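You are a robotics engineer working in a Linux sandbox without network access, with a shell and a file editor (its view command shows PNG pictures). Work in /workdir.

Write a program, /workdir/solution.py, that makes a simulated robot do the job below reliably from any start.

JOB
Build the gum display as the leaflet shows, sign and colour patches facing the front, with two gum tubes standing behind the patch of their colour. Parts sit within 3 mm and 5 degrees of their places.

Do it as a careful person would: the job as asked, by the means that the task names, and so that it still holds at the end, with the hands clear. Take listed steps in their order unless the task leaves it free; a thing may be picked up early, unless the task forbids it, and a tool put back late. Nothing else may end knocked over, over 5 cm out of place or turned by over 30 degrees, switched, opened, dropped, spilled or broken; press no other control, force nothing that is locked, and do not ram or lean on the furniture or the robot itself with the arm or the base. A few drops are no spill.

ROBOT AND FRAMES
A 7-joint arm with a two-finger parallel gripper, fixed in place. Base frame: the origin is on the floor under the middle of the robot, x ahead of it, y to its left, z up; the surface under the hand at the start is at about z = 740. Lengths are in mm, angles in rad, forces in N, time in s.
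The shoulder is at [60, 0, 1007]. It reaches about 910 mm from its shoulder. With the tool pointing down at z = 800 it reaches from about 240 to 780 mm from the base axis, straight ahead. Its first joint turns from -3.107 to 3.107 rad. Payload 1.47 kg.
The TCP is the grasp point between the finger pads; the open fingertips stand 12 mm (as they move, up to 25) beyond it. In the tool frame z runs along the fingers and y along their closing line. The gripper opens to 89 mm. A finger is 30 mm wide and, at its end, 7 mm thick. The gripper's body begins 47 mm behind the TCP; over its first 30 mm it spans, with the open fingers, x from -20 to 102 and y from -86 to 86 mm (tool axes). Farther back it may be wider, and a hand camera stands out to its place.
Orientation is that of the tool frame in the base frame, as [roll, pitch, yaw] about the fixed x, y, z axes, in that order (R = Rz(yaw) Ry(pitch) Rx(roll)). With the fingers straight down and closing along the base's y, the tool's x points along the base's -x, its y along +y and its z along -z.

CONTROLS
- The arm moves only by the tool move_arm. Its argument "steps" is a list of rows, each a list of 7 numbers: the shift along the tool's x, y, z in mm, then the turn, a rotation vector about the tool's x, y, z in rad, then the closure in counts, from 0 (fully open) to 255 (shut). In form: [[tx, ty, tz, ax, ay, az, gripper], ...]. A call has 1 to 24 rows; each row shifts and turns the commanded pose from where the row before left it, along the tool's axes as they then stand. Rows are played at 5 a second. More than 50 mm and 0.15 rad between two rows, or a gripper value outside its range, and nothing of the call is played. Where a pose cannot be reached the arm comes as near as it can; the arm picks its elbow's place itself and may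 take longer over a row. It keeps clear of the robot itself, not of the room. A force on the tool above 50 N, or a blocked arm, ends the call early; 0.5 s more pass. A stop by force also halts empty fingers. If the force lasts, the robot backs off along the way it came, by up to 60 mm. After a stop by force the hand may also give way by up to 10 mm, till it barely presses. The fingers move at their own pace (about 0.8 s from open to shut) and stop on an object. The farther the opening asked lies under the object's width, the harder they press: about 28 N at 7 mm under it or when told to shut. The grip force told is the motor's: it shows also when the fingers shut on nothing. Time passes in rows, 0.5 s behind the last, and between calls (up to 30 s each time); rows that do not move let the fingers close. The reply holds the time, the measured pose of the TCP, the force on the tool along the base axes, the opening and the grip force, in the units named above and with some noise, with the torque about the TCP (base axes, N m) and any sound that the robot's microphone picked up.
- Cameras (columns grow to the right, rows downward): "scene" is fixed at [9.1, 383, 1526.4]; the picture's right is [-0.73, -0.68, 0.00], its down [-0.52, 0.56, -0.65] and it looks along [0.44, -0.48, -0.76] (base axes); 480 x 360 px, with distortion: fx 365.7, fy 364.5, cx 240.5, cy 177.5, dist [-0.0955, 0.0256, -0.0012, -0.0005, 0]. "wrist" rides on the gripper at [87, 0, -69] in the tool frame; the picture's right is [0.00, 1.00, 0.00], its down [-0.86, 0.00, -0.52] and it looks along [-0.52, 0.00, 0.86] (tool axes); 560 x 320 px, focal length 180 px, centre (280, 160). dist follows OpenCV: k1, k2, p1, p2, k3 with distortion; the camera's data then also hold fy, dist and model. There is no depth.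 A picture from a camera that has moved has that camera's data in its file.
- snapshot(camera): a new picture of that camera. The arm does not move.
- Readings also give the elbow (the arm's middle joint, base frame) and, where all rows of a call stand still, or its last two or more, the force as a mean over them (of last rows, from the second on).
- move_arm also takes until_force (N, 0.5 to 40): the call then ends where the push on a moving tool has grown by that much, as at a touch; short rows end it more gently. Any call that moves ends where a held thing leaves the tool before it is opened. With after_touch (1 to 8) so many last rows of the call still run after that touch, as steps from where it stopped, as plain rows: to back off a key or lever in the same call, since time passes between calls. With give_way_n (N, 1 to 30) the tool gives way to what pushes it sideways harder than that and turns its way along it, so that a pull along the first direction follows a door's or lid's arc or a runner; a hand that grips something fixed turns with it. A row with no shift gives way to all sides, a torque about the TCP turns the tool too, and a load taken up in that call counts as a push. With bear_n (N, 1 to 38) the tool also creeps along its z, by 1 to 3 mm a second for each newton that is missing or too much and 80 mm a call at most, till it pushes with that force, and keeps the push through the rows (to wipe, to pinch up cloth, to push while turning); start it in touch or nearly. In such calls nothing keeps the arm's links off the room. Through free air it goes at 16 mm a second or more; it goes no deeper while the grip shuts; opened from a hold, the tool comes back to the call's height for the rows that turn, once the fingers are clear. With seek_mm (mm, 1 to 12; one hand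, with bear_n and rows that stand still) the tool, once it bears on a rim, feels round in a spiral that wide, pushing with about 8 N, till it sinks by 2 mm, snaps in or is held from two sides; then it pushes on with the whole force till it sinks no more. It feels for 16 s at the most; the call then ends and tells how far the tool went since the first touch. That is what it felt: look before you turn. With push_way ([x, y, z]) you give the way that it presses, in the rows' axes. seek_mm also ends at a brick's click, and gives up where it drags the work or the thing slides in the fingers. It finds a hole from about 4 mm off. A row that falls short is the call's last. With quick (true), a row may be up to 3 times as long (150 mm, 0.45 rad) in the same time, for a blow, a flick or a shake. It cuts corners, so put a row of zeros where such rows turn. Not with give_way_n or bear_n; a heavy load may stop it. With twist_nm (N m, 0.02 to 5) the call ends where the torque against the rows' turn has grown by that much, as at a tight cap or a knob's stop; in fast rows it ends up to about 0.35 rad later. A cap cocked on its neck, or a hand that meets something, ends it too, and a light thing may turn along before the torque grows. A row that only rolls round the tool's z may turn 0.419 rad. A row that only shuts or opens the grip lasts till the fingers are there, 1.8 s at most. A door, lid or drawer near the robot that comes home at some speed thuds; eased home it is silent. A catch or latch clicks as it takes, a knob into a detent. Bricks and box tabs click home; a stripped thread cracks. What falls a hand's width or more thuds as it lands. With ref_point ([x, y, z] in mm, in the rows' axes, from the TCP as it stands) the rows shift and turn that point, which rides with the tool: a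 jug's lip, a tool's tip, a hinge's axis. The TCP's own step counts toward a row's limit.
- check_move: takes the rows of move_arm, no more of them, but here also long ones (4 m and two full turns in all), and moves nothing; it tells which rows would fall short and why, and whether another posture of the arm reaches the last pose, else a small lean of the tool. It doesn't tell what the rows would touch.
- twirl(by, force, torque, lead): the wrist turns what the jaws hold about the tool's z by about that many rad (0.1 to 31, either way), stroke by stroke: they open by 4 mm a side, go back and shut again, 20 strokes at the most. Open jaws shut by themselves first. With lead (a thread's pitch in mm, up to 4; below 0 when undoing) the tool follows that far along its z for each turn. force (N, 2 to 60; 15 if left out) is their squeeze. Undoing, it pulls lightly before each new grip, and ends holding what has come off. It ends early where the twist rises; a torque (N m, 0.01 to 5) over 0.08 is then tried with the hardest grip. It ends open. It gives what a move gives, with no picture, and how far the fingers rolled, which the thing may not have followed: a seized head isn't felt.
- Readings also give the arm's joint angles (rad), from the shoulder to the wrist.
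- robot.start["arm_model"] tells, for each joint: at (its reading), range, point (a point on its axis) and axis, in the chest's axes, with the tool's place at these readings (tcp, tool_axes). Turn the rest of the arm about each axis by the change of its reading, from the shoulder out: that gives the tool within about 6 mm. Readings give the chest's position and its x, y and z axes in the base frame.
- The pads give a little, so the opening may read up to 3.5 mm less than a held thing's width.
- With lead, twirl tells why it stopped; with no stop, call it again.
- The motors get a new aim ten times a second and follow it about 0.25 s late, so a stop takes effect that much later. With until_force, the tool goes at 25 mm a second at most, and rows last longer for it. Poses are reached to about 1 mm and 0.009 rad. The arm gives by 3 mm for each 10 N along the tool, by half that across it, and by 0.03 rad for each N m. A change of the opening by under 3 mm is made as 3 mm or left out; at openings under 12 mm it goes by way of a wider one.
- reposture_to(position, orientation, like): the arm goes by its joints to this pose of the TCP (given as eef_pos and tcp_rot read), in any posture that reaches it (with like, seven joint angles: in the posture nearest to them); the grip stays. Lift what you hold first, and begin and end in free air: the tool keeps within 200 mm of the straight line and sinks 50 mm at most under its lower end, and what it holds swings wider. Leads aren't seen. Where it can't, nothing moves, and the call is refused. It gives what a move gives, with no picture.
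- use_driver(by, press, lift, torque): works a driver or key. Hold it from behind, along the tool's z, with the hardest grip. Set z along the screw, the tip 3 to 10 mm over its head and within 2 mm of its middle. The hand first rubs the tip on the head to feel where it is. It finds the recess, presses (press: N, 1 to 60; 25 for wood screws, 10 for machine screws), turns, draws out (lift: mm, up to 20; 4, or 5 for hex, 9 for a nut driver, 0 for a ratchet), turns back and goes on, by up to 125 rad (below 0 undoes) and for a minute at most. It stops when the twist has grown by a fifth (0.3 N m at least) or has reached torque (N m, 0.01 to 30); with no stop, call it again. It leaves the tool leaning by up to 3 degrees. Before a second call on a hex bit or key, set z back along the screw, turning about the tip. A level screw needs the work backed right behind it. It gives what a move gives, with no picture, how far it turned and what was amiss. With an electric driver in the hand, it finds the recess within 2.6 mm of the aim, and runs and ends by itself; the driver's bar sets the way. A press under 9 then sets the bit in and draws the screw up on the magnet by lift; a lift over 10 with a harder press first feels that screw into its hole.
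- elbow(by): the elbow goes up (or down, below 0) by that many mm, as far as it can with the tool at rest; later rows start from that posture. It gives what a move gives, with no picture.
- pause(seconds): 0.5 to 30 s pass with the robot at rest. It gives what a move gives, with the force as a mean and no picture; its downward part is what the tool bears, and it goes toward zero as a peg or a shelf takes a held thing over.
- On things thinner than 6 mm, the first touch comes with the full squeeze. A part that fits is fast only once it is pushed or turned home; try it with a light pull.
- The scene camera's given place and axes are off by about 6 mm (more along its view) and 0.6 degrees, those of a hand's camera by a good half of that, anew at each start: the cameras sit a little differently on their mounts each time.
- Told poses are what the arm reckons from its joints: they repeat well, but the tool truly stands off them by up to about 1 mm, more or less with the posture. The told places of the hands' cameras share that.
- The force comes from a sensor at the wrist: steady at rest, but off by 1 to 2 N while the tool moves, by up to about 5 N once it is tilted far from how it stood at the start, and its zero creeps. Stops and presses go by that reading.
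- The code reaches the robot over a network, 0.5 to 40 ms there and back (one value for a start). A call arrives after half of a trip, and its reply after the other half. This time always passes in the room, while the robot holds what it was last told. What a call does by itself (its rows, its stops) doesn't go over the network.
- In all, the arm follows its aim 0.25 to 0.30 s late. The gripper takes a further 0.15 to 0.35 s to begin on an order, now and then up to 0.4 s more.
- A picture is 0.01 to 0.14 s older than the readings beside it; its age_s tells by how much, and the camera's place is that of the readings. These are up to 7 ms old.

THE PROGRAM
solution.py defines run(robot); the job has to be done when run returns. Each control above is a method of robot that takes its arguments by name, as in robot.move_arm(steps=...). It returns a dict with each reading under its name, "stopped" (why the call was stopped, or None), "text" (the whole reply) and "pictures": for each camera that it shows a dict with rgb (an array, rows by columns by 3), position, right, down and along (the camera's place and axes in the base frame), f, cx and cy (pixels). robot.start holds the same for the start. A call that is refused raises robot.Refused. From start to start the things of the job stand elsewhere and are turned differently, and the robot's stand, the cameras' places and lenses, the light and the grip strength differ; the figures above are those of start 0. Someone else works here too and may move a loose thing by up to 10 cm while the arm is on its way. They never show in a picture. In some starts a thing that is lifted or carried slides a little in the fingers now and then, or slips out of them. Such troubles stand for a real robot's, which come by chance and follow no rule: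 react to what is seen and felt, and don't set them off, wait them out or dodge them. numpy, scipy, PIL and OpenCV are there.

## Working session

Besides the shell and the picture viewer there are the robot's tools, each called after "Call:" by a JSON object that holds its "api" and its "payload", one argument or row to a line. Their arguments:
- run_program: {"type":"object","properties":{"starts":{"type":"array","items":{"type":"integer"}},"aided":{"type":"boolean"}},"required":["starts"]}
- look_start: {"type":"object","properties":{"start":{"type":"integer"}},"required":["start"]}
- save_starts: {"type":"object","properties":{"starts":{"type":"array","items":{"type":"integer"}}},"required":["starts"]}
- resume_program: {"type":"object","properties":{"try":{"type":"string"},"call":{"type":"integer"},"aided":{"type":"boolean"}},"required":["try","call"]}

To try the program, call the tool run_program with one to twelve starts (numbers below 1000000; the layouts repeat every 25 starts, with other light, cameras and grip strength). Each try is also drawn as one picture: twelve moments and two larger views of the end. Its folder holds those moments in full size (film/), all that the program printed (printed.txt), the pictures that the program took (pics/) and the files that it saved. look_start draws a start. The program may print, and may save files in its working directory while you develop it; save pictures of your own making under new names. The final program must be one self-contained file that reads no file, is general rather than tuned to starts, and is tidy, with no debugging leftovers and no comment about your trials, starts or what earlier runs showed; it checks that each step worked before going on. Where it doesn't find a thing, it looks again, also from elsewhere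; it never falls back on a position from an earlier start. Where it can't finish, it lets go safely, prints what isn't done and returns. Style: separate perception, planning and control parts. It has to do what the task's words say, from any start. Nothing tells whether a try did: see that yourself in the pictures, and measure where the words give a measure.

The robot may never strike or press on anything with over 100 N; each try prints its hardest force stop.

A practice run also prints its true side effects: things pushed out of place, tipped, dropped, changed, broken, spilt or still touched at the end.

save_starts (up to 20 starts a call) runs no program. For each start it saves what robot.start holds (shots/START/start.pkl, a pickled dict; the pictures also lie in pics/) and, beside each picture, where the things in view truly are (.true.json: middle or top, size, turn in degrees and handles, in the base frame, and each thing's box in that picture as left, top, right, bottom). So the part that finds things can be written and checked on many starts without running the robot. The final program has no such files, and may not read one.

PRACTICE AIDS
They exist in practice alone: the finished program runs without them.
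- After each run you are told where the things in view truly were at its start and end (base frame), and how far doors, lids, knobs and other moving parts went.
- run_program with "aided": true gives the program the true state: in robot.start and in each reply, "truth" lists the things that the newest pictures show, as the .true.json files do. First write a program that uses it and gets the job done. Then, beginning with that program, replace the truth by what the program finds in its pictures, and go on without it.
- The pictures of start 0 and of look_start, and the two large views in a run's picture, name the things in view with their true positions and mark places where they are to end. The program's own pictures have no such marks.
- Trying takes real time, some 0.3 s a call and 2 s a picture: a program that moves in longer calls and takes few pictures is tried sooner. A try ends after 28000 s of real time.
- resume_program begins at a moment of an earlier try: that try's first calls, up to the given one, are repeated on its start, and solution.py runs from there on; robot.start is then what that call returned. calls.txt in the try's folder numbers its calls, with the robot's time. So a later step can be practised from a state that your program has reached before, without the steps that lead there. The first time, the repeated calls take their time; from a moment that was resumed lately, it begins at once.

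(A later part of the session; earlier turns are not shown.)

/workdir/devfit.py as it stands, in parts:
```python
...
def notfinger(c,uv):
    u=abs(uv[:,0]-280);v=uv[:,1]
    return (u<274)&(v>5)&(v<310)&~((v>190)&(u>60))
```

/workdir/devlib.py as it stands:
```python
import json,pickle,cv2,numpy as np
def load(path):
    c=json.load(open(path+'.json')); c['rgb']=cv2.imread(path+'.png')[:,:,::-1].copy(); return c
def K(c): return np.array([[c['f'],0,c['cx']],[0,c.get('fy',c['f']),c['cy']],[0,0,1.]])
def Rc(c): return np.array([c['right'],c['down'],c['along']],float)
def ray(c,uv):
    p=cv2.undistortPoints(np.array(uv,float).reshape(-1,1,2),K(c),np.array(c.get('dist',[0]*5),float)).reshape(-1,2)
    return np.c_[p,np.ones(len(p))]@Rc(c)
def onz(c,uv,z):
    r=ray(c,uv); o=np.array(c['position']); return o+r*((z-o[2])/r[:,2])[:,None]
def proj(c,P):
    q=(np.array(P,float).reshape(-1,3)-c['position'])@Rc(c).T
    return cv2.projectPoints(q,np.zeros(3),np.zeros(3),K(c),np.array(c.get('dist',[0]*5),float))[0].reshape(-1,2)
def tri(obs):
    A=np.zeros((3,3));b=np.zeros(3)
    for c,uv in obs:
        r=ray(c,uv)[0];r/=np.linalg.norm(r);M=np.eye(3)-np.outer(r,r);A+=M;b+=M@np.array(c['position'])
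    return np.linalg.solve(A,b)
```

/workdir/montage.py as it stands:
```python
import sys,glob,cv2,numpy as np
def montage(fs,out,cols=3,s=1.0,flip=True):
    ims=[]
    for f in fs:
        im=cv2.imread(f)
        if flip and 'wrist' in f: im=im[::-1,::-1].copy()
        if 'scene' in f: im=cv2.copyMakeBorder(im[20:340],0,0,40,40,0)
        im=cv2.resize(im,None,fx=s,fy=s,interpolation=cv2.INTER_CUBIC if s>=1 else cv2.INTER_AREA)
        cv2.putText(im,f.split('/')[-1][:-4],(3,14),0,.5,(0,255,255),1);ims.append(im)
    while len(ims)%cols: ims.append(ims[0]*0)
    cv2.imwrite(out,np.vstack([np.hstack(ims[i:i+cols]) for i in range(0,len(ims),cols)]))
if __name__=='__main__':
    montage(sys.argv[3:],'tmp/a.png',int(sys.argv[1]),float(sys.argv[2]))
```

```bash
cd /workdir; R=runs/011_start0; grep -v -e chest -e joint -e elbow $R/printed.txt | tr '\n' ' ' | sed 's/time:/\ntime:/g'; python3 montage.py 2 1.6 $(ls $R/pics/*wrist.png | tail -n +2 | sed -n '1p;3,5p;7,8p'); python3 - <<'E'
from devfit import *
import glob
R='runs/011_start0';log=pickle.load(open(R+'/log.pkl','rb'))
ims=[]
for i,f in enumerate(sorted(glob.glob(R+'/pics/*scene.png'))[1:]):
    c=load(f[:-4]);(p,Rt),w=log[i]
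    ax=1 if i!=2 else 0
    s=3;xs=np.arange(-110,110,1/s);zs=np.arange(-230,40,1/s);X,Z=np.meshgrid(xs,zs)
    P=p+X[...,None]*Rt[:,ax]+Z[...,None]*Rt[:,2]
    uv=proj(c,P.reshape(-1,3)).reshape(*X.shape,2).astype(np.float32)
    im=cv2.remap(c['rgb'][:,:,::-1],uv[...,0],uv[...,1],cv2.INTER_CUBIC);im=(255*(im/255.)**.6).astype(np.uint8)
    for x in range(-100,101,20): cv2.putText(im,str(x),(int((x+110)*s)-10,10),0,.35,(0,0,255));cv2.line(im,(int((x+110)*s),12),(int((x+110)*s),2000),(200,200,0),1)
    for z in range(-220,40,20): cv2.putText(im,str(z),(0,int((z+230)*s)),0,.35,(0,0,255));cv2.line(im,(25,int((z+230)*s)),(2000,int((z+230)*s)),(200,200,0),1)
    ims.append(im);print(w)
cv2.imwrite('tmp/b.png',np.hstack(ims[1:]))
E
```

```text
time: 24.2 eef_pos: [481.7, -235.5, 835.4] tcp_rot: [-3.142, 0.002, 0.0] force: [0.0, 0.0, 0.1] mean force: [0.26, 0.04, 0.09] torque: [0.0, -0.01, 0.01] gripper_width: 22.7 finger_force: 0.0 
time: 26.8 eef_pos: [481.6, -235.5, 835.4] tcp_rot: [-3.142, 0.0, 0.0] force: [0.2, 0.3, 0.0] mean force: [0.17, 0.08, 0.1] torque: [-0.01, 0.02, 0.01] gripper_width: 4.9 finger_force: 26.1 
time: 29.0 eef_pos: [482.6, -235.1, 859.8] tcp_rot: [-3.142, 0.002, 0.0] force: [0.4, -0.2, -0.9] mean force: [0.22, 0.01, -0.89] torque: [0.02, 0.06, 0.0] gripper_width: 4.9 finger_force: 27.0 
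time: 32.8 eef_pos: [495.5, -141.2, 865.0] tcp_rot: [3.136, 0.002, 0.0] force: [0.5, -0.1, -0.7] mean force: [0.62, 0.07, -1.17] torque: [0.02, 0.07, 0.01] gripper_width: 4.9 finger_force: 26.7 STOP stopped in row 10: the force on the tool changed by as much as was asked; the commanded pose now lies on the row's line, as far along as the tool got 
time: 35.3 eef_pos: [495.4, -139.9, 851.1] tcp_rot: [3.14, 0.0, 0.0] force: [-1.1, 0.0, 0.0] torque: [0.02, -0.05, 0.01] gripper_width: 4.9 finger_force: 27.0 stopped in row 10: the force on the tool changed by as much as was asked; the commanded pose now lies on the row's line, as far along as the tool got STOP stopped in row 3: the force on the tool changed by as much as was asked; the commanded pose now lies on the row's line, as far along as the tool got 
time: 36.5 eef_pos: [495.1, -139.9, 850.8] tcp_rot: [3.14, 0.0, 0.0] force: [-0.7, 0.0, -0.1] torque: [0.01, -0.01, 0.0] gripper_width: 4.9 finger_force: 26.5 stopped in row 3: the force on the tool changed by as much as was asked; the commanded pose now lies on the row's line, as far along as the tool got 88.8
29.2
29.2
0.0
```

View /workdir/tmp/a.png

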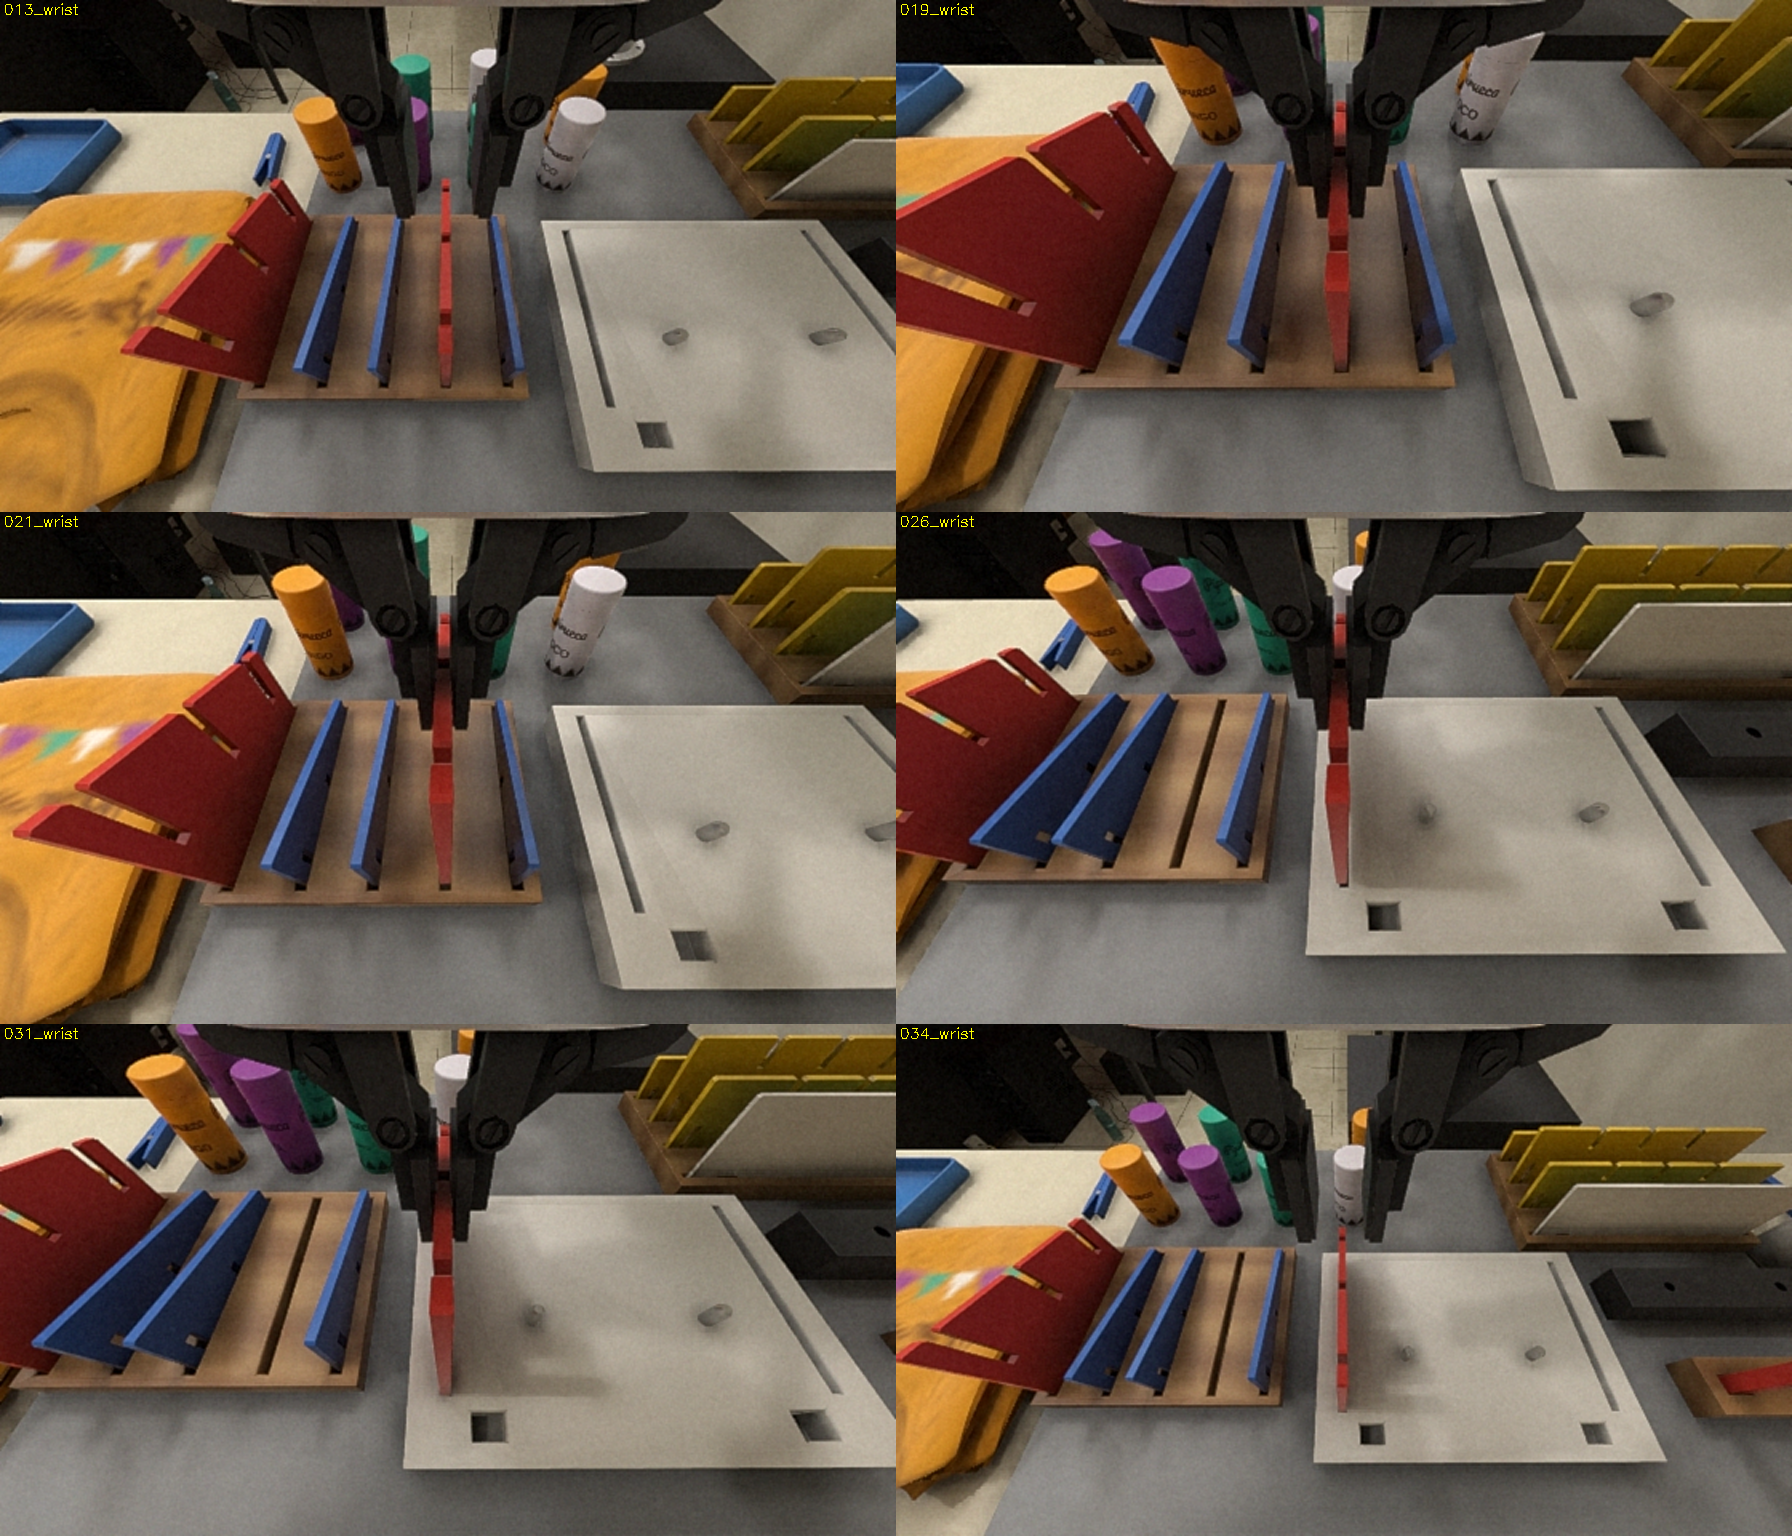

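View /workdir/tmp/b.png

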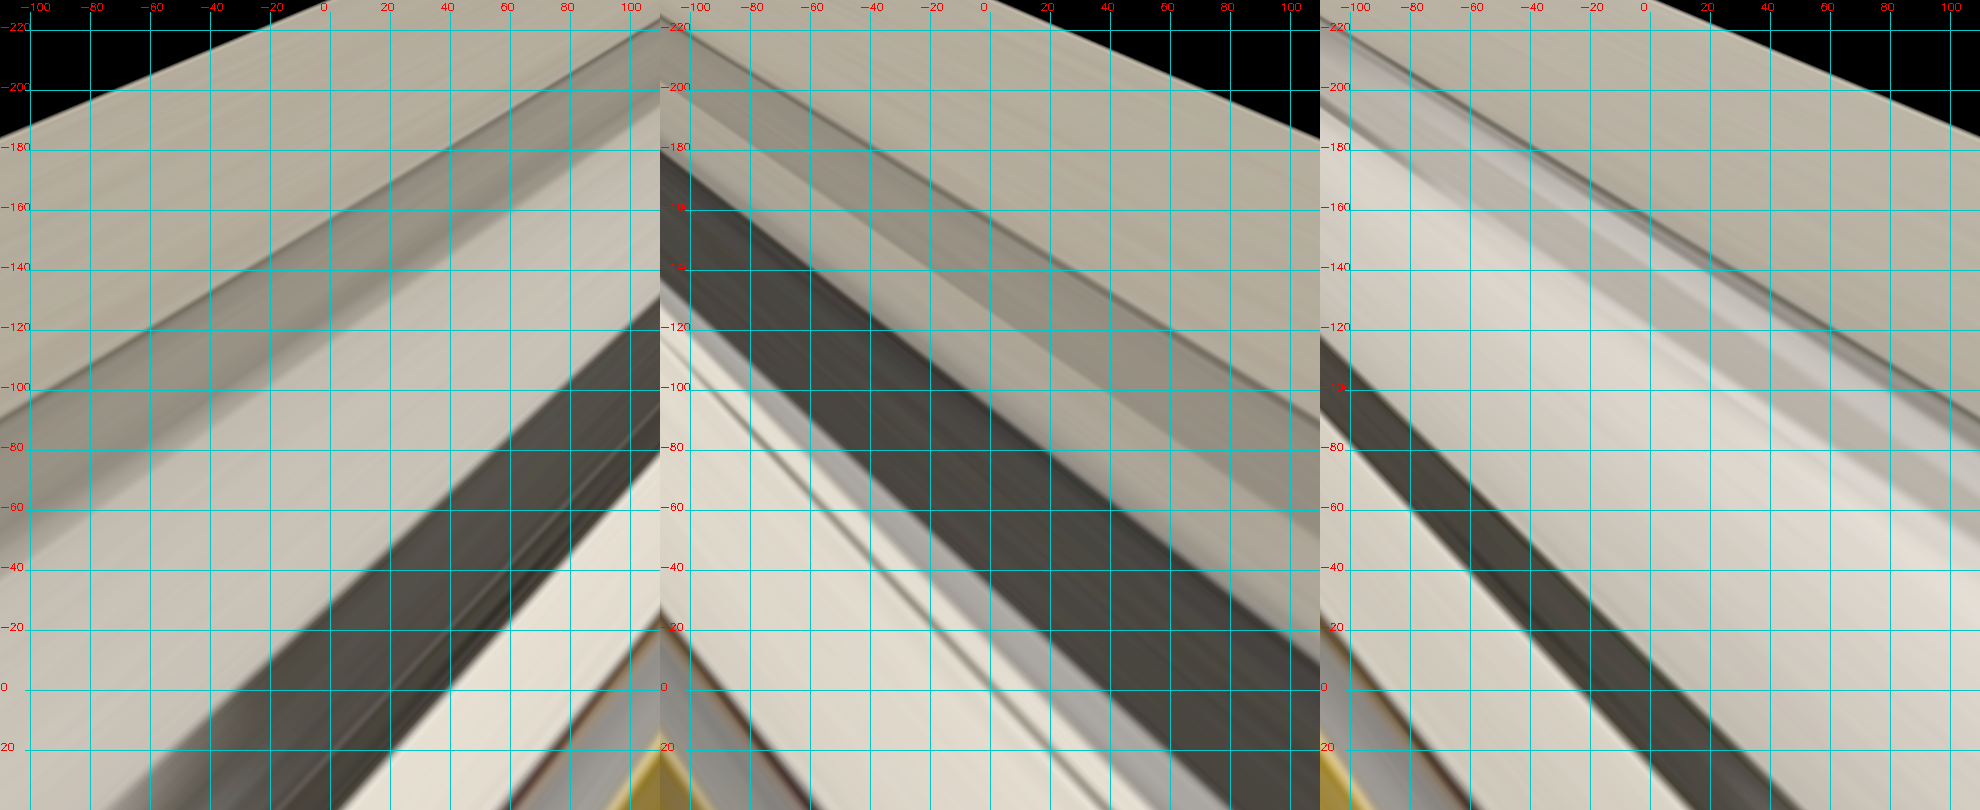

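```bash
cd /workdir; python3 - <<'E'
from devfit import *
import glob
R='runs/011_start0';log=pickle.load(open(R+'/log.pkl','rb'))
ims=[]
for i,f in enumerate(sorted(glob.glob(R+'/pics/*scene.png'))[1:]):
    c=load(f[:-4]);(p,Rt),w=log[i]
    ax=0 if i!=2 else 1
    s=2.4;xs=np.arange(-110,120,1/s);zs=np.arange(-230,50,1/s);X,Z=np.meshgrid(xs,zs)
    P=p+X[...,None]*Rt[:,ax]+Z[...,None]*Rt[:,2]
    uv=proj(c,P.reshape(-1,3)).reshape(*X.shape,2).astype(np.float32)
    im=cv2.remap(c['rgb'][:,:,::-1],uv[...,0],uv[...,1],cv2.INTER_CUBIC);im=(255*(im/255.)**.6).astype(np.uint8)
    for x in range(-100,101,20): cv2.putText(im,str(x),(int((x+110)*s)-10,10),0,.35,(0,0,255));cv2.line(im,(int((x+110)*s),12),(int((x+110)*s),2000),(200,200,0),1)
    for z in range(-220,40,20): cv2.putText(im,str(z),(0,int((z+230)*s)),0,.35,(0,0,255));cv2.line(im,(25,int((z+230)*s)),(2000,int((z+230)*s)),(200,200,0),1)
    ims.append(im)
cv2.imwrite('tmp/b.png',np.hstack(ims[1:]))
E
```

```text
(no output)
```

View /workdir/tmp/b.png

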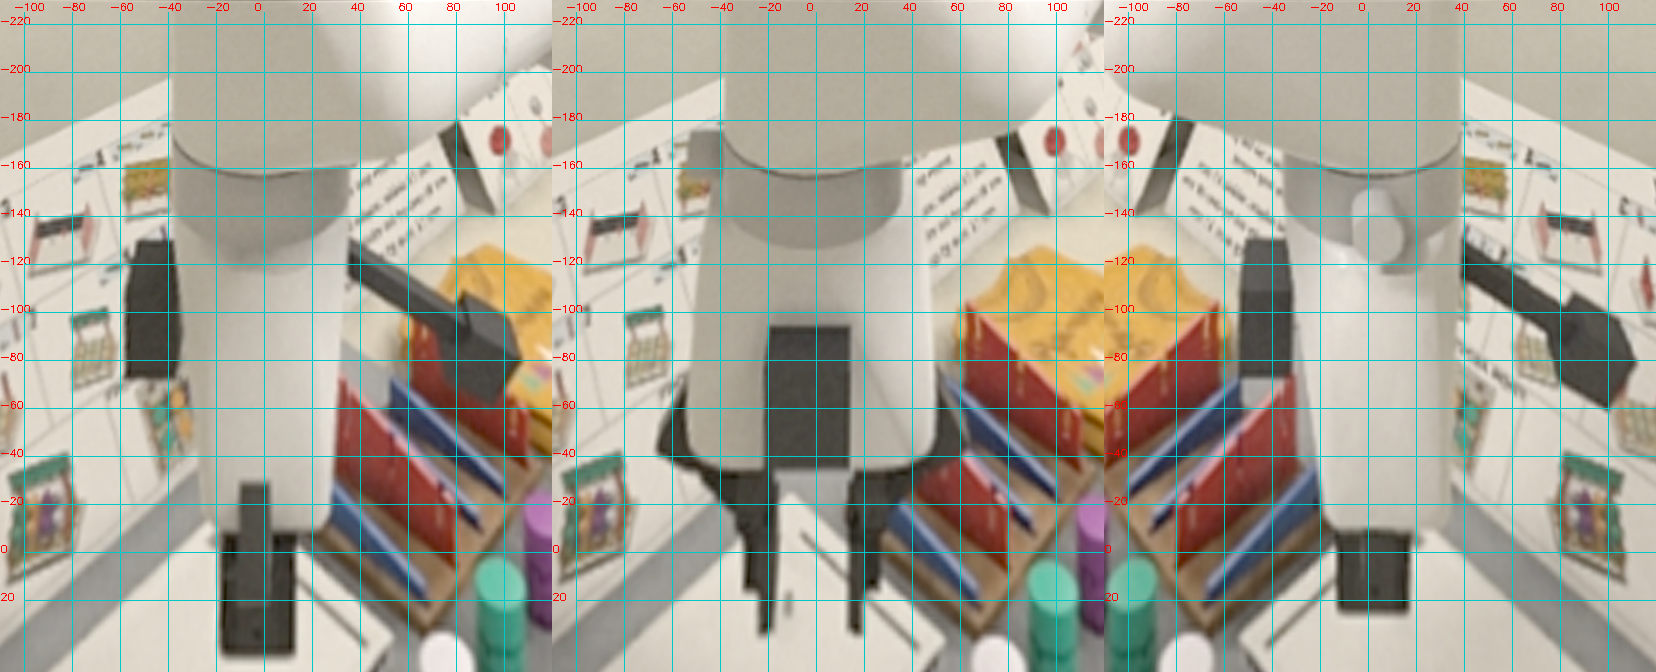

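```bash
cd /workdir
python3 - <<'E'
from devfit import *
rows={}
for s in range(25):
  for cam in ('wrist',):
    c=load(f'shots/{s}/pics/000_{cam}');T=json.load(open(f'shots/{s}/pics/000_{cam}.true.json'))['things']
    allT=T+json.load(open(f'shots/{s}/pics/000_scene.true.json'))['things']
    lw=[t for t in allT if t['name']=='medium wall'][0];a=np.radians(lw['yaw']+90);R=np.array([[np.cos(a),-np.sin(a),0],[np.sin(a),np.cos(a),0],[0,0,1]]);o=np.array([*lw['centre'][:2],0])
    def W(x,y,z): return o+R@np.array([x-356,y-157,z])
    P={'base':W(470,-45,769),'mat':W(350,-30,749),'white':W(358,-130,825),'purple':W(290,-334,825),'teal':W(290,-266,825),'orange':W(358,-334,825),'block':W(462,184,777),'wood':W(430,-254,763),'red':W(500,-349,815),'yellow':W(318,130,812),'blue':W(510,-197,783)}
    im=cv2.GaussianBlur(c['rgb'],(0,0),.7)
    for k,p in P.items():
        uv=proj(c,p)
        if notfinger(c,uv)[0]:
            px=im[int(uv[0,1]),int(uv[0,0])];h=cv2.cvtColor(px[None,None].astype(np.float32),cv2.COLOR_RGB2HSV)[0,0]
            rows.setdefault(k,[]).append('%d/%d/%d'%(h[0],h[1]*100,h[2]))
for k,v in rows.items(): print(k,' '.join(v))
E
```

```text
base 34/14/176 0/0/255 49/11/195 38/5/219 32/6/174 49/5/187 40/9/195 27/5/224 59/0/193 34/16/226 47/8/236 45/3/220 25/21/234 34/20/255 40/10/201 38/13/182 60/4/161 38/6/159 35/13/169 35/13/167 35/18/177 41/5/230
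mat 30/7/111 203/9/188 60/5/127 240/2/150 260/2/118 150/1/113 0/0/125 200/2/144 220/6/129 28/9/151 120/1/151 26/7/123 220/3/154 25/15/151 20/18/182 40/5/118 75/5/153 30/5/143 42/5/126 195/3/111 0/0/90 34/6/106 37/7/107 34/13/107 240/1/138
white 4/6/204 300/0/255 30/5/215 270/2/236 286/4/203 192/2/179 330/4/218 286/3/244 249/6/211 13/9/237 351/2/243 216/4/124 55/5/255 6/4/218 30/2/252 340/4/247 9/6/212 260/3/184 12/7/186 5/5/213 20/11/194 300/0/255
purple 302/54/154 282/40/243 300/38/176 295/51/144 300/54/123 295/49/174 289/52/148 306/55/176 298/56/169 302/57/150 319/54/198 302/54/131 298/54/184 301/56/168 324/42/71 294/55/104 309/42/143
teal 163/75/169 168/57/219 161/53/197 168/76/163 163/73/143 165/68/174 166/68/140 161/69/156 163/73/179 164/75/168 155/62/182 163/74/163 163/75/197 165/76/190 161/72/154 163/73/115 163/58/167
orange 36/86/236 50/58/255 34/51/223 37/81/243 35/87/210 35/86/204 36/81/255 35/82/215 37/81/253 39/85/255 36/86/228 36/65/244 38/77/255 40/82/255 37/82/255 33/81/202 30/55/94 33/61/224
block 20/15/40 210/3/54 40/6/45 340/7/42 30/5/39 348/12/40 20/7/38 20/13/46 0/4/42 27/32/40 24/32/52 340/8/36 20/15/38 32/14/91 20/6/46
wood 27/58/112 25/44/139 9/73/107 5/81/103 317/45/113 28/57/85 25/49/113 26/51/79 29/54/106 305/53/143 7/74/114 24/64/124 303/53/130 27/52/104 302/56/157 27/58/100 6/80/106 24/45/102 15/70/94 12/69/111
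red 7/71/118 1/70/118 2/77/97 1/78/120 1/71/94 1/75/90 0/70/82 2/70/123 2/70/117 2/60/140 1/77/117 3/79/114 4/67/159 3/77/79 1/77/99 4/83/89 0/73/119
yellow 40/86/122 43/61/155 45/75/154 43/89/153 43/89/178 44/90/154 40/91/120 45/78/153 39/82/177 46/89/185 45/72/172 43/85/165 43/81/190 45/88/159
blue 224/54/83 222/57/104 218/48/70 220/60/98 224/54/109 223/51/142 237/32/71 222/57/106 222/40/59 225/36/111 240/26/84 226/47/84 224/42/101 219/58/78 227/36/103 218/58/72 221/52/85 220/52/82
```

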